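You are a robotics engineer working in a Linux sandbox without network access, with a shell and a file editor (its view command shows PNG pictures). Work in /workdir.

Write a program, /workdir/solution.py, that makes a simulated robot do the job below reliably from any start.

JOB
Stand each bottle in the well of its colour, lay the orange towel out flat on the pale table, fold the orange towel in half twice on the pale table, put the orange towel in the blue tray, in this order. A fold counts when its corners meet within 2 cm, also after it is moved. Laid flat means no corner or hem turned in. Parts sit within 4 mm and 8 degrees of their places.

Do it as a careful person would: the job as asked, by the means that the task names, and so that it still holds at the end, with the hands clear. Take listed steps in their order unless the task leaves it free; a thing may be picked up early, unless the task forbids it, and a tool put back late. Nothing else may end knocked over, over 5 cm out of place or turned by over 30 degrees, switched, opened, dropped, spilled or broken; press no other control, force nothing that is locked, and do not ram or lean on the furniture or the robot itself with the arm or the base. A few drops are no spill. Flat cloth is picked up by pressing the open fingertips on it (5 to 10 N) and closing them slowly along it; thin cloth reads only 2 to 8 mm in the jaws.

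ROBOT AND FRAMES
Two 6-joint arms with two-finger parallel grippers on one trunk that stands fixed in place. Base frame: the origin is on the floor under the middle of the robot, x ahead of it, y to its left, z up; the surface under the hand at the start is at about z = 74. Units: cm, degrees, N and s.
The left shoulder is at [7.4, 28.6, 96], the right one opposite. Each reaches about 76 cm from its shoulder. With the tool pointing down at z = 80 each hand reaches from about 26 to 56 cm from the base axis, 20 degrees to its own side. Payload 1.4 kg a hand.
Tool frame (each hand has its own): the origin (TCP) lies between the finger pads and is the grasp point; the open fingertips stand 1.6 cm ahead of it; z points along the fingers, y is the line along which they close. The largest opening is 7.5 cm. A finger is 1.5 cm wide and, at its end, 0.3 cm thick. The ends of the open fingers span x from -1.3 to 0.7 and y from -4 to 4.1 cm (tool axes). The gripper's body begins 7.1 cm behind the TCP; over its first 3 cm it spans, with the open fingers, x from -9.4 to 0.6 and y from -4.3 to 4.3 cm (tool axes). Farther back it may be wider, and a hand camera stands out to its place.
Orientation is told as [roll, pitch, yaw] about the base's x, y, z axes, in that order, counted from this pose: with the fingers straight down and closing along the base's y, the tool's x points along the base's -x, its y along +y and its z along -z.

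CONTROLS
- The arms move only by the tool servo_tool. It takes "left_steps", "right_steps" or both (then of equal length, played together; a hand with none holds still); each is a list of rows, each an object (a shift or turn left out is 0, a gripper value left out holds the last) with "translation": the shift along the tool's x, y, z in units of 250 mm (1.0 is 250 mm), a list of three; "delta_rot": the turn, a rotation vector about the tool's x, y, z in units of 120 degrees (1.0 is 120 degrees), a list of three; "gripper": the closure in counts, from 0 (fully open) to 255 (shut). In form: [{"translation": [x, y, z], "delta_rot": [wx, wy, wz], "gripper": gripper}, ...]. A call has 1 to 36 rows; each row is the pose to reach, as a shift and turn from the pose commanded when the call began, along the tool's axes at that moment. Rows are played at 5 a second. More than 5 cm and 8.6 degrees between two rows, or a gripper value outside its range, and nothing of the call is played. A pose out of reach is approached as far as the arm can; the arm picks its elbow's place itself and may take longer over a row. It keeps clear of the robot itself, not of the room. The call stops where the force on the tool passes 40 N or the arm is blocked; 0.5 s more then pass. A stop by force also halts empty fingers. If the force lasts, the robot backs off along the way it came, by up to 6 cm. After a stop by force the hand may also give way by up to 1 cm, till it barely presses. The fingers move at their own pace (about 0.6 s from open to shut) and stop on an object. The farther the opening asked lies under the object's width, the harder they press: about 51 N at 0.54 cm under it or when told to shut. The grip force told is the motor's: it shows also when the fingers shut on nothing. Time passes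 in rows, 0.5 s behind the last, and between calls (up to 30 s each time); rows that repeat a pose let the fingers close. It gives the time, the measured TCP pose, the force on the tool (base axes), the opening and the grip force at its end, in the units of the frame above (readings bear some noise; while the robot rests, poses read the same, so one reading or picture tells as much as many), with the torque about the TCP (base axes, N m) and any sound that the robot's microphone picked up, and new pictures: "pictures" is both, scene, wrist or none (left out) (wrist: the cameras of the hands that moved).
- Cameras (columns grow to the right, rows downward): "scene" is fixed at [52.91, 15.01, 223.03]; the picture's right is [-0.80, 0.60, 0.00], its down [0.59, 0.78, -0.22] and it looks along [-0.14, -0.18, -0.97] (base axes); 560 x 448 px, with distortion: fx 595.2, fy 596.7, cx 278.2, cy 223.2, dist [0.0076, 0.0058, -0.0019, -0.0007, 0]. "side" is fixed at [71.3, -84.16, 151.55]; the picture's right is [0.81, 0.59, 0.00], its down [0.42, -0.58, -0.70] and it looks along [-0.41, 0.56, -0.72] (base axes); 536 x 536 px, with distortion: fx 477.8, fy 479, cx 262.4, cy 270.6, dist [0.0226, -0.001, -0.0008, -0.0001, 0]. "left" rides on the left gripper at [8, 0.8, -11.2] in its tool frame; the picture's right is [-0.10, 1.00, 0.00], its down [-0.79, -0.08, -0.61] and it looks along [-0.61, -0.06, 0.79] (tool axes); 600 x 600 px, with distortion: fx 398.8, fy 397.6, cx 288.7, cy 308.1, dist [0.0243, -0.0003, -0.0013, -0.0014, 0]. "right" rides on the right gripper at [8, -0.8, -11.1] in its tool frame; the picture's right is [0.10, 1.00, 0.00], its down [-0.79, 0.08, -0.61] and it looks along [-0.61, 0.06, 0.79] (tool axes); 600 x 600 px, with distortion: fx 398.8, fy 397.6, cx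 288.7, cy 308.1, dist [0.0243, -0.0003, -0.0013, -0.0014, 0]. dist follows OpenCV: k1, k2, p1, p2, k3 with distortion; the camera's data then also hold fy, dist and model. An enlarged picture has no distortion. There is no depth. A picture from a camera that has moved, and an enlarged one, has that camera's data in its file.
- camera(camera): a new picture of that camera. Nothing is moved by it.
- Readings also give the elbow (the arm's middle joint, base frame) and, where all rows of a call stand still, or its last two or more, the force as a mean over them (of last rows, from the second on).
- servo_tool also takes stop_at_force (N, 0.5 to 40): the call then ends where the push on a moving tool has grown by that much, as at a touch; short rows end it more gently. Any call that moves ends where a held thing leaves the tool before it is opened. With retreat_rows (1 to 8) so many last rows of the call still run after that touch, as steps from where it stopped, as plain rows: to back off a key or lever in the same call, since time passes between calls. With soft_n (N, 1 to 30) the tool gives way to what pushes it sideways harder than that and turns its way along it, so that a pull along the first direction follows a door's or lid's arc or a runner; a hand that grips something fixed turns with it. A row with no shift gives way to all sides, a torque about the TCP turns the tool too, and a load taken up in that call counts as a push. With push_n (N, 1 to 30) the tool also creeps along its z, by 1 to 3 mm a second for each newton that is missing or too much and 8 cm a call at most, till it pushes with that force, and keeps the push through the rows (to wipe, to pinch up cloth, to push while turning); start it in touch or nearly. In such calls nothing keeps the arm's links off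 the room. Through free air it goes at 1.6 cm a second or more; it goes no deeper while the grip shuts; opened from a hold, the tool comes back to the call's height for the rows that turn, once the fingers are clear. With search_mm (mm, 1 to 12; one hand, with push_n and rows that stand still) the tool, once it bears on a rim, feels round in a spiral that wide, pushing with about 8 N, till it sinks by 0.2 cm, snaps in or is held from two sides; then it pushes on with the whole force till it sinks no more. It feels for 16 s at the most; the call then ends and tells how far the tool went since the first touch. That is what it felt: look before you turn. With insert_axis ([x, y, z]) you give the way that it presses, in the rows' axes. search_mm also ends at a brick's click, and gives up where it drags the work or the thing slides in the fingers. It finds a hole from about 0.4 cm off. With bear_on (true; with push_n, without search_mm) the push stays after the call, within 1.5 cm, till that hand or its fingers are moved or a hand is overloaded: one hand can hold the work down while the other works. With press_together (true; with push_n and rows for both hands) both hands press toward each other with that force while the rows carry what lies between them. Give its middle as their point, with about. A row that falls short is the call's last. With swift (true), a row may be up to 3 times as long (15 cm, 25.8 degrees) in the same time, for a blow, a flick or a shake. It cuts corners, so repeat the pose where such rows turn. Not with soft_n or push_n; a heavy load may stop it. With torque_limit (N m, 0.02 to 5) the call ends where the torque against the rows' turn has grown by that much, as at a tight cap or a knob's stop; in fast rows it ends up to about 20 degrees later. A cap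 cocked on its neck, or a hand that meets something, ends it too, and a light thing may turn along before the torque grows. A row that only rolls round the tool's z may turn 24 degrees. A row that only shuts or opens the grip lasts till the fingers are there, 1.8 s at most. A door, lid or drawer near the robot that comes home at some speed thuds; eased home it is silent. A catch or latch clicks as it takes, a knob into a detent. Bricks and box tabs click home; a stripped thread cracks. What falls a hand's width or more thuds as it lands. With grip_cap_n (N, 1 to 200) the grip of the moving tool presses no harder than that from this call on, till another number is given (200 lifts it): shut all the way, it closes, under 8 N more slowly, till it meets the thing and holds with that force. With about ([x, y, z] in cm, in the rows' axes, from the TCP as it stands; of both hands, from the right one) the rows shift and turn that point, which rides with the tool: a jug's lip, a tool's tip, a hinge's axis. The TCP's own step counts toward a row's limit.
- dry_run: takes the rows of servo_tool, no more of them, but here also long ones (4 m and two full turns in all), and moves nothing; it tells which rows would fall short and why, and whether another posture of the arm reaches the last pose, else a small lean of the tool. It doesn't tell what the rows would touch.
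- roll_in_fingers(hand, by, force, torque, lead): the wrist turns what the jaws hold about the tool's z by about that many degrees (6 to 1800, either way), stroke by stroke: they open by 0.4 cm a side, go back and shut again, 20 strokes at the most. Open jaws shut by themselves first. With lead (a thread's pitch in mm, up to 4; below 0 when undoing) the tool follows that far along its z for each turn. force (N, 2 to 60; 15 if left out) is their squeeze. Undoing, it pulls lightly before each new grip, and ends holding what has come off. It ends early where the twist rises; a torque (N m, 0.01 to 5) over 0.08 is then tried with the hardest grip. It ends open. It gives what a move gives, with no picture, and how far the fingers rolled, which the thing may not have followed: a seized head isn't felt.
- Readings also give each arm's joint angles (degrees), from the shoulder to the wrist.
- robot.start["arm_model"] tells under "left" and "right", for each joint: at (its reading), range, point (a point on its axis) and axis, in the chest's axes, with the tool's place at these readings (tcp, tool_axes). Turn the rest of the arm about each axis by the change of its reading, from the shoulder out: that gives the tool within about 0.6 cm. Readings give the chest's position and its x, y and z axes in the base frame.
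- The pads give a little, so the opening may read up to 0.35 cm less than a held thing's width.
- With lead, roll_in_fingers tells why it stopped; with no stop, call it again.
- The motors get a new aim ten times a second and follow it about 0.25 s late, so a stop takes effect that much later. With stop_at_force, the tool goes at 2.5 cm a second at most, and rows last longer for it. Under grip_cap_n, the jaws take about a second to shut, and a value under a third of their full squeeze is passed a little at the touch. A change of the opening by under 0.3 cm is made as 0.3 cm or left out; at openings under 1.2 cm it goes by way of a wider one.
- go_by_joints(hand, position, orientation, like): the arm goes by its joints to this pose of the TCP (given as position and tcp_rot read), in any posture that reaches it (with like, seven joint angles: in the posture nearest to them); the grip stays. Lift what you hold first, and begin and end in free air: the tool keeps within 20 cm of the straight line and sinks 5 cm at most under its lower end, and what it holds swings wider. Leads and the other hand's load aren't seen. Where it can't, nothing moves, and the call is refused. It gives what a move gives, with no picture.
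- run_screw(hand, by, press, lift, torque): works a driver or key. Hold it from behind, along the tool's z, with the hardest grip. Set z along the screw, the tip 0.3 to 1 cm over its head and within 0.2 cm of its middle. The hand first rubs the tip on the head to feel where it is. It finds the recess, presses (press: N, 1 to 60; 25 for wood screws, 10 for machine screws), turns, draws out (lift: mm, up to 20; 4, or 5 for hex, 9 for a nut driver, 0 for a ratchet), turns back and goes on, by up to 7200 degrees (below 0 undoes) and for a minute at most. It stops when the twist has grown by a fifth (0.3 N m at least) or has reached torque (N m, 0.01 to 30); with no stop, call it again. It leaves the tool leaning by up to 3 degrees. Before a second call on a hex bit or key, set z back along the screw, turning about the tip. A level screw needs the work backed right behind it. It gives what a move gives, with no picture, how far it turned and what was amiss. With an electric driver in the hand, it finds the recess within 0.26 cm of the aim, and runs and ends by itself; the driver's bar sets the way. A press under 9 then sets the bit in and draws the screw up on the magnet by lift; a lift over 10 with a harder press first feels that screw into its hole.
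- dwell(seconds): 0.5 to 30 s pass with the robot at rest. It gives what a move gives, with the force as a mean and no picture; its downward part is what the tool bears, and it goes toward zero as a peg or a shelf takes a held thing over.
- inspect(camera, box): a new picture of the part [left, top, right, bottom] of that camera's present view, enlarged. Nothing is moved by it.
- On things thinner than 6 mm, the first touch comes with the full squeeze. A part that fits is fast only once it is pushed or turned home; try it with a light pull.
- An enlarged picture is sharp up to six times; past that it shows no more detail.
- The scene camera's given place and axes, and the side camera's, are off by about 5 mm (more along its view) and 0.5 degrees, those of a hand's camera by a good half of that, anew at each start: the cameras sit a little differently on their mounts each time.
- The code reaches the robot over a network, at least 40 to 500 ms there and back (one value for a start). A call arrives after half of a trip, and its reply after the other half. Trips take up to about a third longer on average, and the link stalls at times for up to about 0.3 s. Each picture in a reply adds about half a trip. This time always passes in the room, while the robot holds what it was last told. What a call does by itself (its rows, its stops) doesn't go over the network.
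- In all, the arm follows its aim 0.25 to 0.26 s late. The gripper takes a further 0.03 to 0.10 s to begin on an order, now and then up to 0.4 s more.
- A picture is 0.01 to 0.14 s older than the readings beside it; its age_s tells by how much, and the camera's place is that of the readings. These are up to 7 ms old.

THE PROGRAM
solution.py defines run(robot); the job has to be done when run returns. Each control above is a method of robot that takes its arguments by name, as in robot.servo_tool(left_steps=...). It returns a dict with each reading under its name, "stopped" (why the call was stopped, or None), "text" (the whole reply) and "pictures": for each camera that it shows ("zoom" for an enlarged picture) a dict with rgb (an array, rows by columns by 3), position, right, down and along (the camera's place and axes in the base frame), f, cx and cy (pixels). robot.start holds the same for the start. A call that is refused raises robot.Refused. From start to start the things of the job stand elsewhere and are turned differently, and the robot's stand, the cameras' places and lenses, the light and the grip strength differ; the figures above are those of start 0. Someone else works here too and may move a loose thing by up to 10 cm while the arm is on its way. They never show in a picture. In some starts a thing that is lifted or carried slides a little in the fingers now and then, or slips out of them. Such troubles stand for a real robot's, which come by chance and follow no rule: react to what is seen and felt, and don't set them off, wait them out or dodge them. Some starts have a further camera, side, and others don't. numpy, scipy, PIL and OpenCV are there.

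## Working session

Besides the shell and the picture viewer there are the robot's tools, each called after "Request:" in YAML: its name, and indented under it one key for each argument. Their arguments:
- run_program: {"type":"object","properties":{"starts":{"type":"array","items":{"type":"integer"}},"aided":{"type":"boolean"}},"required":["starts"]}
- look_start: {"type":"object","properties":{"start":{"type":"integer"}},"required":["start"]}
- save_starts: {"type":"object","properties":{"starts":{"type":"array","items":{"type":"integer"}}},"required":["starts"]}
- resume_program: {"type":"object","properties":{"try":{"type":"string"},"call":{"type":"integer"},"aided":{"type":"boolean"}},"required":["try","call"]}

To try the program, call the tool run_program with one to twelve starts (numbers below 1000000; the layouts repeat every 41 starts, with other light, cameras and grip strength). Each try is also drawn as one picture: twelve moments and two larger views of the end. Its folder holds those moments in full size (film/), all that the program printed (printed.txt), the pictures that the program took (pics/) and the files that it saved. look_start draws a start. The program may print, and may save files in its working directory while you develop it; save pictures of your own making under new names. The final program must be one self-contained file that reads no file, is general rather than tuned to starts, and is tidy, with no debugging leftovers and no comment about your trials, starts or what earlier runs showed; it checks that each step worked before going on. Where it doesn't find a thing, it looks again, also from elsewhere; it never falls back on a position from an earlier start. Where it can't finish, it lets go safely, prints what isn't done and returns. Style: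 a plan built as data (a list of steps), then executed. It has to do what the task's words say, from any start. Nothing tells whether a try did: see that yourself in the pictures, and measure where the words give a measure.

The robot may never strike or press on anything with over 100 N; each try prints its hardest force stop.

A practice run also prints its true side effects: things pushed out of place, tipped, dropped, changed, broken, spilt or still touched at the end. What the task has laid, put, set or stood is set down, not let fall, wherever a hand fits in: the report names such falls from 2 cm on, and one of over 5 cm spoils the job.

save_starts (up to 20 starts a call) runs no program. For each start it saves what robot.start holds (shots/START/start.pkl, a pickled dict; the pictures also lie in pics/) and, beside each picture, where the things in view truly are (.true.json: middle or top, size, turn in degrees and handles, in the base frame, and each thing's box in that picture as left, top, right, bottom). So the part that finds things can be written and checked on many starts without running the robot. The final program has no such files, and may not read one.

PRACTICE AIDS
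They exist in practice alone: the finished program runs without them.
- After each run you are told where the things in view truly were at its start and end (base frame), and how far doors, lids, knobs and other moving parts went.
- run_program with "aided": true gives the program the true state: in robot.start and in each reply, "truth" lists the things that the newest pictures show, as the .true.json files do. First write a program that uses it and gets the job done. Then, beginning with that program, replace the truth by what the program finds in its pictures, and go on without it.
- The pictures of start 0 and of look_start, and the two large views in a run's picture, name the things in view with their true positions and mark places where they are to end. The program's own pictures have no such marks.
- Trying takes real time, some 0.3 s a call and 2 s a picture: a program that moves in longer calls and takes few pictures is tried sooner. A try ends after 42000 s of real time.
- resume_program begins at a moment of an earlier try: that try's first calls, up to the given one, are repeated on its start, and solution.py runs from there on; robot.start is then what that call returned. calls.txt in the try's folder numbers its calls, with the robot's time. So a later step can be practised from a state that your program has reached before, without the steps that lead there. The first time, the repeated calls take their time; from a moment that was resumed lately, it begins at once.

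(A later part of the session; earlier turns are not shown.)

```bash
cd /workdir; wc -l src/*.py; cat src/p9_job.py; cat src/dbg.py
```

```text
     1 src/all.py
    77 src/dbg.py
    22 src/e1.py
    22 src/e2.py
    26 src/e3.py
    74 src/lib0.py
   105 src/old_p6.py
   516 src/p1_base.py
   195 src/p2_reach.py
   150 src/p3_calibrate.py
   291 src/p4_see.py
   338 src/p5_bottles.py
   106 src/p6_towel_see.py
   205 src/p7_cloth.py
   643 src/p8_towel.py
    89 src/p9_job.py
    23 src/pat.py
    13 src/res.py
    57 src/t1.py
    14 src/t10.py
    11 src/t11.py
    23 src/t12.py
    29 src/t13.py
     5 src/t14.py
     9 src/t15.py
    19 src/t16.py
     7 src/t17.py
     5 src/t18.py
     5 src/t19.py
    27 src/t2.py
    30 src/t20.py
    26 src/t21.py
    42 src/t22.py
    40 src/t23.py
    38 src/t24.py
    21 src/t25.py
    19 src/t26.py
    19 src/t27.py
    22 src/t28.py
     5 src/t29.py
    40 src/t3.py
    15 src/t30.py
    42 src/t4.py
    40 src/t5.py
    35 src/t6.py
    37 src/t7.py
    19 src/t8.py
    15 src/t9.py
     2 src/tb.py
    29 src/tcommon.py
    18 src/te.py
    30 src/tfold.py
    51 src/tl.py
     6 src/tp.py
     2 src/tt.py
     2 src/tv.py
     7 src/var.py
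  3759 total
# ---------------------------------------------------------------- the job

# act makes one attempt and looks at its outcome, and done judges that outcome. After a mishap,
# recover puts down what the hands hold and looks afresh. needs is the step whose outcome this one
# builds on, and after are steps that go before it but that it can do without.
Step = namedtuple("Step", "name act done recover attempts needs after", defaults=[None, ()])


def recover_bottles(rig, room):
    if not holds_bottle(rig, room):
        room.held = None
        rig.set_jaws(HANDS, 3.9, grip_cap_n=200)
    survey_bench(rig, room)
    if room.held:
        park_bottle(rig, room)


def recover_towel(rig, room):
    """Lay down whatever cloth the hands still hold, and look at it afresh."""
    tips = {hand: rig.arms[hand].tip for hand in holding(rig)}
    top = max((tip[2] for tip in tips.values()), default=TABLE_Z)
    tips = {hand: tip for hand, tip in tips.items() if tip[2] > top - 12}
    with contextlib.suppress(Trouble):
        for hand in set(HANDS) - set(tips):
            rig.set_jaws([hand], 5.0, rest=2)
            raise_hands(rig, room.obstacles(), [hand])
            if top > TABLE_Z + 24:
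                make_way(rig, hand, room.obstacles())
        if tips:
            way = placed(plan_lane(room.obstacles())[1], [30, 0, 0]) - np.mean(list(tips.values()), 0)
            way *= top > TABLE_Z + 24
            carry(rig, [({hand: Pose(at_height(tip + along * way, tip[2] + down * (TABLE_Z + 3.5 - tip[2])),
                                     rig.arms[hand].aim.R) for hand, tip in tips.items()}, 40)
                        for along, down in ((0.7, 0.3), (1, 1))], room.obstacles(but=["tray"]), speed=12)
    rig.set_jaws(HANDS, 5.0)
    survey_towel(rig, room)


def build_plan():
    """The steps of the job, in their order."""
    ready = Step("calibrate the arms and the cameras", calibrate, lambda room: room.calibrated,
                 lambda rig, room: raise_hands(rig, []), 3)
    bench = Step("find the bottles' holder", survey_bench, lambda room: room.holder,
                 recover_bottles, 3, ready)
    bottles = Step("stand each bottle in its well", seat_next_bottle, all_seated,
                   recover_bottles, 30, bench)
    found = Step("find the towel and the tray", survey_towel, lambda room: room.towel and room.tray,
                 recover_towel, 3, bench)
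    roomy = Step("make room for the towel", make_room, lambda room: spare_room(room) > 3.6,
                 recover_towel, 3)
    flat = Step("lay the towel out flat", flatten_towel, lies_flat, recover_towel, 30,
                found, [bottles, roomy])
    halved = Step("fold the towel in half", halve_towel, is_halved, recover_towel, 16,
                  flat, [bottles])
    turned = Step("turn the halved towel", turn_towel, is_turned, recover_towel, 10, halved)
    quartered = Step("fold the towel in half again", quarter_towel, is_quartered, recover_towel, 10, turned)
    stowed = Step("put the towel in the tray", put_in_tray, is_stowed, recover_towel, 8,
                  quartered, [bottles])
    tidy = Step("put the tray back", lambda rig, room: push_tray(rig, room, -room.tray_shift),
                lambda room: abs(room.tray_shift) < 2, recover_towel, 3)
    return [ready, bench, bottles, found, flat, halved, turned, quartered, stowed, tidy]


def carry_out(rig, room, step):
    """Attempt a step until it is done, making good the steps that go before it if need be."""
    while not step.done(room):
        if room.tries[step.name] >= step.attempts or step.needs and not carry_out(rig, room, step.needs):
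            return False
        for earlier in step.after:
            carry_out(rig, room, earlier)
        room.tries[step.name] += 1
        dbg("STEP", step.name, room.tries[step.name]); dbg_cap(60 if "flat" in step.name else 200)  #dbg
        for action in (step.act, step.recover, step.recover, step.recover):
            try:
                action(rig, room)
                break
            except (Trouble, ValueError, cv2.error) as trouble:
                print(f"{step.name}: {trouble}")
                dbg("TROUBLE", trouble, "" if isinstance(trouble, Trouble) else traceback.format_exc())  #dbg
    return True


def run(robot):
    rig, room, undone = Rig(robot), Room(), []
    for step in build_plan():
        if step.needs in undone or not carry_out(rig, room, step):
            undone.append(step)
    print("Not done: " + "; ".join(step.name for step in undone) if undone else "The job is done.")


# ---- development only
import pickle, traceback, sys, time
np.set_printoptions(precision=2, suppress=True, linewidth=220)
_LOG = open('log.txt', 'w', buffering=1)
_S = dict(n=0, t=0, truth={}, views=0, last=None)
def _f(x): return round(float(x), 2) if isinstance(x, (float, np.floating)) else x
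def dbg(*a): print('[%d %.0fs]' % (_S['n'], _S['t']), *map(_f, a), file=_LOG)
def dbg_move(rig, hand, goal, reply, options):
    arm = rig.arms[hand]
    dbg('   mv', hand[0], 'tip', arm.tip, 'err', arm.read.p - goal.p, norm(turn_vector(goal.R.T @ arm.read.R)), 'F', arm.force, 'w', arm.opening, options or '', reply['stopped'] or '',
        [l for l in reply['text'].split('\n') if not l.startswith(('left_', 'right_', 'chest', 'time', 'left joints', 'right joints', 'stopped in'))] or '')
def dbg_view(rig, view, name):
    _S['views'] += 1
    view.id = _S['n']
    with open('views.pkl', 'ab') as f:
        pickle.dump(dict(n=_S['n'], name=name, jpg=cv2.imencode('.jpg', view.rgb, [1, 97, cv2.IMWRITE_JPEG_SAMPLING_FACTOR, cv2.IMWRITE_JPEG_SAMPLING_FACTOR_444])[1], K=view.K, pose=tuple(view.pose), balance=view.balance, truth=dict(_S['truth']),
                         tools={h: tuple(a.pose) for h, a in rig.arms.items()}, openings={h: a.opening for h, a in rig.arms.items()}), f)
def dbg_img(name, rgb): cv2.imwrite('d%03d_%s.jpg' % (_S['n'], name), np.ascontiguousarray(rgb[..., ::-1]))
def truth(name): return _S['truth'].get(name)
def _take_truth(reply):
    for t in reply.get('truth') or []: _S['truth'][t['name']] = t
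_call = Rig.call
def _logged(self, control, **k):
    _S['n'] += 1
    reply = _call(self, control, **k)
    _S['t'] = reply.get('time', _S['t']); _S['last'] = reply
    _take_truth(reply)
    return reply
Rig.call = _logged
def save_cal(rig):
    pickle.dump(dict(errors={h: a.errors for h, a in rig.arms.items()}, scene=tuple(rig.scene.pose), balance=rig.balance), open('cal.pkl', 'wb'))
def dbg_bottle(view, mask, pose, room):
    im = view.rgb.copy(); im[morph(mask, cv2.MORPH_GRADIENT, 1) & mask] = (0, 255, 255)
    cv2.polylines(im, [cv2.convexHull(np.round(view.pixel(placed(pose, BOTTLE))).astype(np.int32))], True, (255, 0, 255), 1)
    for w in WELLS: cv2.polylines(im, [np.round(np.clip(view.pixel(placed(room.holder.pose, w + circle(2.125))), -9000, 9000)).astype(np.int32)], True, (0, 0, 0), 1)
    dbg_img('b', im)

def _true_towel():
    t = truth('orange towel')
    if not t: return ''
    c = np.array(t['own_corners'])
    return ('TRUE', c.ravel(), 'top', t['top_z'], 'open', t['lies_open'], 'gaps03,12,01,23', np.array([norm((c[a] - c[b])[:2]) for a, b in ((0, 3), (1, 2), (0, 1), (2, 3))]))
def dbg_towel(room):
    s = fit_sheet(room.towel)
    dbg('TOWEL area', area_within(room.towel.points), 'at', s.pose.p[:2], bearing(s.pose.R[:, 0]), 'sides', s.sides, 'ragged', s.ragged, 'flaws', [round(c.flaw, 1).item() for c in find_corners(room.towel)])
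    dbg('     ', *_true_towel())
PICS = False
def dbg_side(rig, r=24):
    if not PICS or _S.get('side') is False: return
    try:
        if 'side' not in _S: _S['side'] = rig.call('camera', camera='side')['pictures']['side']
        p = np.mean([rig.arms[h].tip for h in holding(rig) or HANDS], axis=0); p[2] = (p[2] + 74) / 2
        v = View.of(_S['side']); px = v.pixel(p + circle(r)); c = px.mean(0); s = max(np.ptp(px, axis=0).max() / 2, 45)
        c = np.clip(c, s, np.array(v.rgb.shape[1::-1]) - s)
        dbg_img('side', rig.call('inspect', camera='side', box=[int(c[0] - s), int(c[1] - s), int(c[0] + s), int(c[1] + s)])['pictures']['zoom']['rgb'])
        dbg('     ', *_true_towel())
    except Trouble: _S['side'] = False
def dbg_hold(rig, side=False):
    if not PICS: return
    for h in holding(rig): rig.hand_view(h)
    if side: dbg_side(rig, 18)
    else: dbg('     ', *_true_towel())
CAP = 900
class Capped(Exception): pass
def dbg_cap(more=0):
    if _S['t'] > CAP + more: raise Capped
_run, _calibrate = run, calibrate
def calibrate(rig, room): _calibrate(rig, room); save_cal(rig)
def run(robot):
    _take_truth(robot.start)
    try: _run(robot)
    except Capped: print('capped')
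def dbg_lowest(view, mask, ray):
    im = view.rgb.copy(); im[morph(mask, cv2.MORPH_GRADIENT, 1) & mask] = (0, 255, 255)
    cv2.circle(im, tuple(int(v) for v in view.pixel(view.pose.p + 20 * ray)), 9, (255, 0, 255), 2)
    dbg_img('low', im[::-1, ::-1])
```

```bash
cd /workdir; sed -n 1,330p src/p8_towel.py
```

```text
# ---------------------------------------------------------------- laying the towel flat

WORK_AREA = Grid((17, -62), (70, 16), 4)
HIGH_REACH = 73.8


def survey_tray(rig, room):
    for _ in range(3):
        view = rig.look(TABLE.corners())
        with contextlib.suppress(Trouble):
            room.tray = find_tray(view, behind_arms(rig, view.table_points()))
            break
    return view


def survey_towel(rig, room, height=LAYER):
    """With the arms out of the way, find the tray and the towel's outline, and check the bottles."""
    raise_hands(rig, room.obstacles())
    clear_view(rig, np.vstack([*WORK_AREA.points(), placed(room.holder.pose, WELLS + 5 * UP)]),
               room.obstacles())
    view, hidden = survey_tray(rig, room), partial(behind_arms, rig)
    rough = find_towel(view, hidden).points[::8]
    room.towel = find_towel(rig.look(np.vstack([rough + way for way in circle(3, count=8)])),
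                            hidden, height)
    dbg_towel(room)  #dbg
    if not all(shows_seated(view, room, colour) for colour in filter(room.seated, COLOURS)):
        dbg("RESURVEY")  #dbg
        room.bottles = {}
        survey_bench(rig, room)


def plan_lane(obstacles):
    """The room beside the flat towel where it fits best, and the frame of its near edge there."""
    x, y, facing = combinations((23, 25, 27), np.arange(-24, 3, 0.5), range(-16, 17, 4))
    x += abs(facing) / 5
    hems = at_height(combinations(np.linspace(-3, 48, 35), TOWEL_WIDTH * np.r_[-0.5, 0.5]).T, 0)
    points = at_height(np.c_[x, y], BOARD_Z)[:, None] + hems @ turn_by(-facing[:, None] * UP)
    gap = np.min([box_distance(box, at_height(points, box.pose.p[2])).min(1) for box in obstacles], 0)
    best = np.argmin(np.maximum(6 - gap, 0) ** 2 + 99 * (gap < -0.4) + ((x - 23) / 2) ** 2
                     + ((y + 5) / 8) ** 2 + (facing / 8) ** 2)
    return gap[best], frame([x[best], y[best], TABLE_Z], facing[best])


def push_tray(rig, room, by):
    """Push the tray's outer wall: from within to move it aside, and from without to bring it back."""
    before, obstacles = room.tray.p, room.obstacles(but=["tray"])
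    wall = -TRAY_SIZE[1] / 2 + 0.2 + 0.9 * np.sign(by)
    tips = placed(room.tray, [[0, wall + 2 * np.sign(by), 2], [0, wall - by, 2]])
    yaw, lean = combinations(bearing(room.tray.R[:, 1]) - np.r_[0, 180], range(-24, 25, 8))[..., None]
    ways = tip_pose(tips, attitude(yaw + [0, 0], lean))
    cost = (lean[:, 0] / 10) ** 2 + awkwardness(rig, "right", ways, obstacles, 7.0).max(1)
    cost += awkwardness(rig, "right", aloft(chosen(ways, np.s_[:, 0])), obstacles, 7.0)
    dbg("push tray", by, cost.min(), yaw[cost.argmin()], lean[cost.argmin()])  #dbg
    if np.isinf(cost.min()):
        raise Trouble("the tray's wall is out of reach")
    start, end = (chosen(ways, (cost.argmin(), k)) for k in (0, 1))
    hover(rig, {"right": start}, room.obstacles(), 7.0)
    rig.go("right", start, stop_at_force=12)
    room.tray_shift += by
    rig.move({"right": [end, shifted(end, unit(start.p - end.p))]}, speed=5)
    rig.move({"right": [shifted(rig.arms["right"].aim, 4 * UP)]})
    survey_towel(rig, room)
    dbg("tray moved", (before - room.tray.p) @ room.tray.R)  #dbg
    room.tray_shift += np.clip((before - room.tray.p) @ room.tray.R[:, 1] / by - 1, -1, 0.3) * by


def spare_room(room, by=0.0):
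    """The room beside the flat towel if the tray is moved aside by so much."""
    tray = slab(shifted(room.tray, -by * room.tray.R[:, 1]), TRAY_SIZE, 0.5)
    return plan_lane(room.obstacles(but=["tray"]) + [tray])[0]


def make_room(rig, room):
    """Move the tray aside as far as the towel needs, over bare table only."""
    need = next((by for by in (3, 4.5, 6, 7.5, 9) if spare_room(room, by) > 4.3), 10)
    beyond = TRAY_SIZE[1] / 2 + np.arange(3.0, need + 2)
    rows = placed(room.tray, at_height(combinations(-beyond, range(-17, 18))[::-1].T, 0))
    clear_view(rig, rows, room.obstacles())
    view = rig.look(rows)
    taken = (sample(wooden(view), view.pixel(rows)) < 0.5) & view.shows(rows, 2) & ~behind_arms(rig, rows)
    blocked = beyond[taken.reshape(len(beyond), -1).mean(1) > 0.15] - TRAY_SIZE[1] / 2
    dbg("make room", need, taken.reshape(len(beyond), -1).mean(1))  #dbg
    by = np.min(blocked - 1.5, initial=need)
    if by < 1:
        raise Trouble("there is no bare table beside the tray")
    push_tray(rig, room, by)


def confirm_towel(rig, room, hand, point):
    """Make sure, by the camera of a hovering hand, that the towel still lies as it did at this point."""
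    view, loop = rig.hand_view(hand), room.towel.points
    inward = unit(np.cross(UP, np.roll(loop, -8, 0) - np.roll(loop, 8, 0)))
    near = norm((loop - point)[:, :2]) < 9
    bare = wooden(view) & (tint(view)[..., 0] < 0.24)
    cloth = coloured(view, "orange") & (view.rgb[..., 0] > 110)
    for depth, wrong in ((2.5, bare), (-2.5, cloth)):
        probes = np.array([at_height(loop + depth * inward, z)[near] for z in (TABLE_Z, point[2])])
        seen = view.shows(probes).all(0)
        dbg("confirm", hand, depth, seen.sum(), np.sum(sample(wrong, view.pixel(probes)).min(0) > 0.5))  #dbg
        if np.sum(sample(wrong, view.pixel(probes)).min(0) > 0.5) > 0.3 * seen.sum() + 3:
            raise Trouble("the towel is not where it was")


def take_corners(rig, room, corners, pinches, then, freedom):
    """Pinch up two corners of the towel; gives the hands' poses, and the points that they pinned."""
    cost, poses = plan_pinches(rig, pinches, room.obstacles(), freedom, then, play=3.3 * freedom)
    dbg("take corners", cost, {h: (yaw_of(p.R).round(), p.R[:, 2]) for h, p in poses.items()})  #dbg
    if np.isinf(cost):
        raise Trouble("the towel's corners are out of reach")
    hover(rig, poses, room.obstacles(), pinches["left"].opening)
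    for hand, corner in zip(HANDS, corners):
        confirm_towel(rig, room, hand, at_height(corner, pinches[hand].anchor[2] + 0.8))
    pinned = pinch_cloth(rig, pinches, poses)
    dbg_hold(rig)  #dbg
    return poses, pinned


def corner_pairs(outline):
    """Pairs of a left and a right corner, the likeliest ends of a near, short edge first."""
    pairs = []
    for left, right in itertools.permutations(find_corners(outline), 2):
        line, apart = edge_between(left.point, right.point), norm(left.point - right.point)
        facing = abs(bearing(line.R[:, 0]))
        if facing < 100 and 9 < apart < 36:
            cloth = local(line, outline.points)[:, 0]
            doubt = (np.sqrt(min(left.flaw, 16)) + np.sqrt(min(right.flaw, 16))
                     + max(facing - 30, 0) / 10 + line.p[0] / 4 + min(-cloth.min(), cloth.max()) / 3
                     + abs(apart - TOWEL_WIDTH) / (4 if apart < TOWEL_WIDTH else 2))
            pairs.append((doubt, left, right))
    return [pair[1:] for pair in sorted(pairs, key=lambda pair: pair[0])]


def open_edge(outline):
    """The left and right end of a short edge that lies open toward the robot, if there is one."""
    if area_within(outline.points) < 0.5 * TOWEL_LENGTH * TOWEL_WIDTH:
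        return None
    for left, right in corner_pairs(outline):
        facing = bearing(left.point - right.point) - 90
        if (abs(norm(left.point - right.point) - TOWEL_WIDTH + 0.8) < 1.8 and abs(facing) < 45
                and all(corner.flaw < 6 and abs(wrapped(bearing(corner.inward) - facing + 45 * side)) < 20
                        for corner, side in ((left, 1), (right, -1)))):
            return left.point, right.point
    return None


def tip_pinches(outline, tip, depth):
    """Pinches at a tip of the towel, and beside it in case it lies against something."""
    for steps in (0, 10, -10, 20, -20):
        loop = np.roll(outline.points, -norm(outline.points - tip).argmin() - steps, 0)
        inward = unit(np.cross(UP, loop[10] - loop[-10]))
        yield Pinch(loop[0] + depth * inward + 1.4 * UP, bearing(inward), 6.2, 8.0 if depth < 6.2 else 3.0)


def take_tip(rig, room, lane, hands, tips, depth=4.3):
    """Pinch up the first of these tips that is in reach; gives the hand and its yaw to the cloth."""
    for tip, hand in itertools.product(tips, hands):
        later = Pose(placed(lane, [15, 12 * HANDS[hand], 10]), lane.R @ turn("z", -18 * HANDS[hand]))
        for pinch in tip_pinches(room.towel, tip, depth + 0.5 * (room.misses % 3)):
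            then = {hand: joined(later, inverted(frame(pinch.anchor, pinch.inward)))}
            # Only one way round leaves the wrist the turn that it needs to hang the towel up.
            cost, poses = plan_pinches(rig, {hand: pinch}, room.obstacles(), 12, then, [90 * HANDS[hand]])
            dbg("tip", hand, pinch.anchor, round(pinch.inward), cost)  #dbg
            if np.isfinite(cost):
                hover(rig, poses, room.obstacles(), pinch.opening)
                room.misses += 1
                pinch_cloth(rig, {hand: pinch}, poses)
                room.misses = 0
                return hand, yaw_to_cloth(pinch, poses[hand])
    raise Trouble("no tip of the towel is in reach")


def tips_near(outline, spot, spread):
    """The outline's tips, those first that are likeliest the corner which is looked for at a spot."""
    return [corner.point for corner in sorted(find_corners(outline), key=lambda corner: (
        norm(corner.point - spot) / spread + np.sqrt(min(corner.flaw, 25))))]


# The yaw of a hand to cloth that it caught from below, and that so leaves it on its camera's side.
CAUGHT = 180
HANG_HEIGHT = 67.0
# The places (back, down) from which a hand comes to catch the hanging towel's end.
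CATCHING = [(9, 2.5), (6, 2.5), (3, 2.5), (-0.3, 2.5), (-0.3, 0)]


def hang(rig, room, lane, hand, yaw):
    """Let the towel hang from one hand alone, high over the lane."""
    other = opposite(hand)
    if rig.arms[other].opening < 3:
        rig.set_jaws([other], FULL_OPENING, rest=2)
    raise_hands(rig, room.obstacles(), [other])
    make_way(rig, other, room.obstacles() + [hanging_room(rig, hand)])
    over = partial(station, {hand: yaw}, Pose(lane.p * [1, 0.55, 1], lane.R), 15)
    halfway = (rig.arms[hand].tip[2] - TABLE_Z + HANG_HEIGHT) / 2
    carry(rig, [over(halfway, 0, -110, 60, 45), over(HANG_HEIGHT, 0, -180, 40, 90)], room.obstacles(), speed=18)


def hanging_room(rig, hand):
    return Box(frame(rig.arms[hand].tip - 28 * UP, 0), 16 * UP, 9.0)


def level_poses(rig, hand, point, obstacles, places, lean, roll, dislike):
    """Nearly level poses that face a point from these places (back, down).

    dislike gives the cost of the bearing that they face.
    """
    yaw, more, twist = combinations(range(-140, 141, 10), (-20, -13, -6, 0, 6), (-30, -15, 0, 15, 30))
    R = attitude(yaw, lean + more) @ turn_by(np.outer(roll + twist, UP))
    poses = [Pose(point - back * heading(yaw) - down * UP, R) for back, down in places]
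    motion = norm(inverse(hand, poses[0]) - inverse(hand, rig.arms[hand].aim))
    obstacles, other = obstacles + [PLATE_BERTH, ball(shoulder(hand), 8.5)], rig.arms[opposite(hand)].aim
    cost = dislike(yaw) + (more / 12) ** 2 + (twist / 25) ** 2 + (motion / 150) ** 2 + np.max(
        [awkwardness(rig, hand, pose, obstacles, FULL_OPENING, other) for pose in poses], axis=0)
    k = cost.argmin(); dbg("level pose", hand, point, yaw[k], lean + more[k], roll + twist[k], cost[k])  #dbg
    if np.isinf(cost.min()):
        raise Trouble("the hanging towel's end is out of reach")
    return [chosen(pose, cost.argmin()) for pose in poses]


def find_lowest(rig, room, hand):
    """The lowest point of the hanging towel, as a hand's camera sees it from two sides at its level."""
    top, obstacles = rig.arms[opposite(hand)].tip, room.obstacles()
    lowest, sights, barred = top - 49 * UP, [], []

    def tried_already(yaw):
        return sum((np.maximum(45 - abs(wrapped(yaw - bearing(way))), 0) / 12) ** 2
                   for way in barred + [ray for _, ray in sights[-1:]])

    for _ in range(6):
        pose, = level_poses(rig, hand, lowest, obstacles, [(15, -4)], 72, 0, tried_already)
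        try:
            approach(rig, {hand: pose}, obstacles + [hanging_room(rig, opposite(hand))],
                     opening=FULL_OPENING, rest=1)
        except Trouble:
            dbg("BARRED", sys.exc_info()[1])  #dbg
            barred.append(pose.R[:, 2])
            continue
        sight = sight_lowest(rig.hand_view(hand))
        if not sight:
            lowest = top + 0.75 * (lowest - top)
        elif abs(sight[1][2]) > 0.22:
            lowest = lowest + 0.7 * (crossing([sight], lowest)[0] - lowest)
        else:
            sights = sights[-1:] + [sight]
            lowest, miss = crossing(sights, lowest)
            dbg("lowest", lowest - top, miss, sight[1]); dbg("     ", *_true_towel())  #dbg
            if sights[0][1] @ sight[1] < 0.95 and miss < 1.3 and norm((lowest - top)[:2]) < 16:
                return lowest
        lowest = top + np.clip(lowest - top, [-10, -10, -55], [10, 10, -22])
    raise Trouble("the hanging towel's end cannot be made out")


def catch_lowest(rig, room, hand):
    """Take the lowest point of the hanging towel, which is always a corner.

    The hand comes from its own side, so that the towel does not wind round its arm later, and
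    with its camera up, so that its slanting fingers reach no cloth higher up.
    """
    top, obstacles = rig.arms[opposite(hand)].tip, room.obstacles()
    for attempt in range(3):
        goal = find_lowest(rig, room, hand) + (1.9 + 0.7 * attempt) * UP
        start, *way = level_poses(rig, hand, goal, obstacles, CATCHING, 80, 180,
                                  lambda yaw: heading(yaw) @ (goal - top) / 4 + 3 * (HANDS[hand] * yaw > -45))
        approach(rig, {hand: start}, obstacles + [hanging_room(rig, opposite(hand))])
        rig.go(hand, *way, speed=14)
        if PICS: rig.hand_view(hand)  #dbg
        rig.set_jaws([hand], 0.0)
        for _ in range(3):
            rig.call("dwell", seconds=0.8)
            if rig.arms[hand].opening < 1:
                break
        if PICS: rig.hand_view(hand); dbg("caught", hand_span(rig), rig.arms[hand].opening, *_true_towel())  #dbg
        if hand in holding(rig):
            return
        rig.go(hand, start, opening=FULL_OPENING)
    raise Trouble(f"the {hand} hand missed the hanging towel's end")


def tip_over(rig, room, lane, yaws, high):
    """Turn the towel that hangs from the high hand end over end, with the other hand at its foot."""
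    length = 0.92 * hand_span(rig)
    span = max(0.54 * length, 19)
    top, drop = HANG_HEIGHT - 5, np.sqrt(max(length ** 2 - span ** 2, 0))
    first, last = (station(yaws, shifted(lane, HANDS[hand] * (6 - span / 2) * lane.R[:, 1]), 15,
                           paired(hand, top, top - drop), span, paired(hand, -140, -60), 60,
                           paired(hand, 70, 30)) for hand in (high, opposite(high)))
    level = station(yaws, lane, 13, top - drop / 2, max(length, span), -90, 60, 30)
    if PICS: carry(rig, [first, level], room.obstacles(), speed=18); dbg_side(rig, 32)  #dbg
    if PICS: return carry(rig, [last], room.obstacles(), speed=18)  #dbg
    carry(rig, [first, level, last], room.obstacles(), speed=18)


# Speed, rest and places (ahead, height) that lay a hanging towel away from the robot. Its free end
# has to touch down slowly and at a flat angle, or the hem gets tucked under.
LAYING_AWAY = [(12, 4, [(1.5, 45.5)]), (6, 0, [(3, 44.5), (18, 37.5)]), (15, 0, [(26, 28), (33, 17), (37, 5)])]


def take_next_tip(rig, room, lane, hands, spot):
    """Let the first of these hands go, and pinch up the tip of the towel that lies near a spot."""
    let_go(rig, {hands[0]: lane.R[:, 0]}, room.obstacles())
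    clear_view(rig, spot + circle(12), room.obstacles(), hands)
    room.towel = find_towel(rig.look_around(spot, 26), partial(behind_arms, rig))
    dbg_side(rig)  #dbg
    tips = [tip for tip in tips_near(room.towel, spot, 2.5) if norm(tip - spot) < 15]
    return take_tip(rig, room, lane, hands, tips[:2])


def trail_corner(rig, room, lane, hand):
    """Trail a caught corner out and pinch it from the table, so that the towel hangs open from it."""
    hang(rig, room, lane, hand, CAUGHT)
    carry(rig, [station({hand: CAUGHT}, lane, ahead, height, 12, -150, 60, lean) for ahead, height, lean
                in ((9, 42, 45), (8, 19, 40), (19, 12, 35), (30, 3, 25))], room.obstacles(), speed=17)
    spot = at_height(rig.arms[hand].tip, TABLE_Z) + 2 * lane.R[:, 0]
    return take_next_tip(rig, room, lane, [hand, opposite(hand)], spot)


def exchange_corner(rig, room, lane, yaws, hand):
    """Lay a hand's end of the diagonal away, and take the corner beside the other end; gives its yaw."""
    pair = partial(paired, hand)
    for speed, rest, places in LAYING_AWAY:
        carry(rig, [station(yaws, lane, pair(ahead, 9), pair(height + 1, 9), 24, pair(-130, -50), 60, pair(45, 0))
                    for ahead, height in places], room.obstacles(), speed=speed, rest=rest)
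    return take_next_tip(rig, room, lane, [hand], placed(lane, [8, 12 * HANDS[hand], 0]))[1]


def stretch(rig, room, lane, yaws):
    """Lift the towel and draw it taut between the hands; gives the span for that."""
    over, slack = partial(station, yaws, lane, 12), max(0.85 * hand_span(rig), 17)
    carry(rig, [over(24, slack, -SPLAY, 60), over(42, slack, -10, 60)], room.obstacles())
    carry(rig, [over(42, 52, -35, 60)], room.obstacles(), stop_at_force=7)
    dbg("span", slack, hand_span(rig) - 0.7)  #dbg
```

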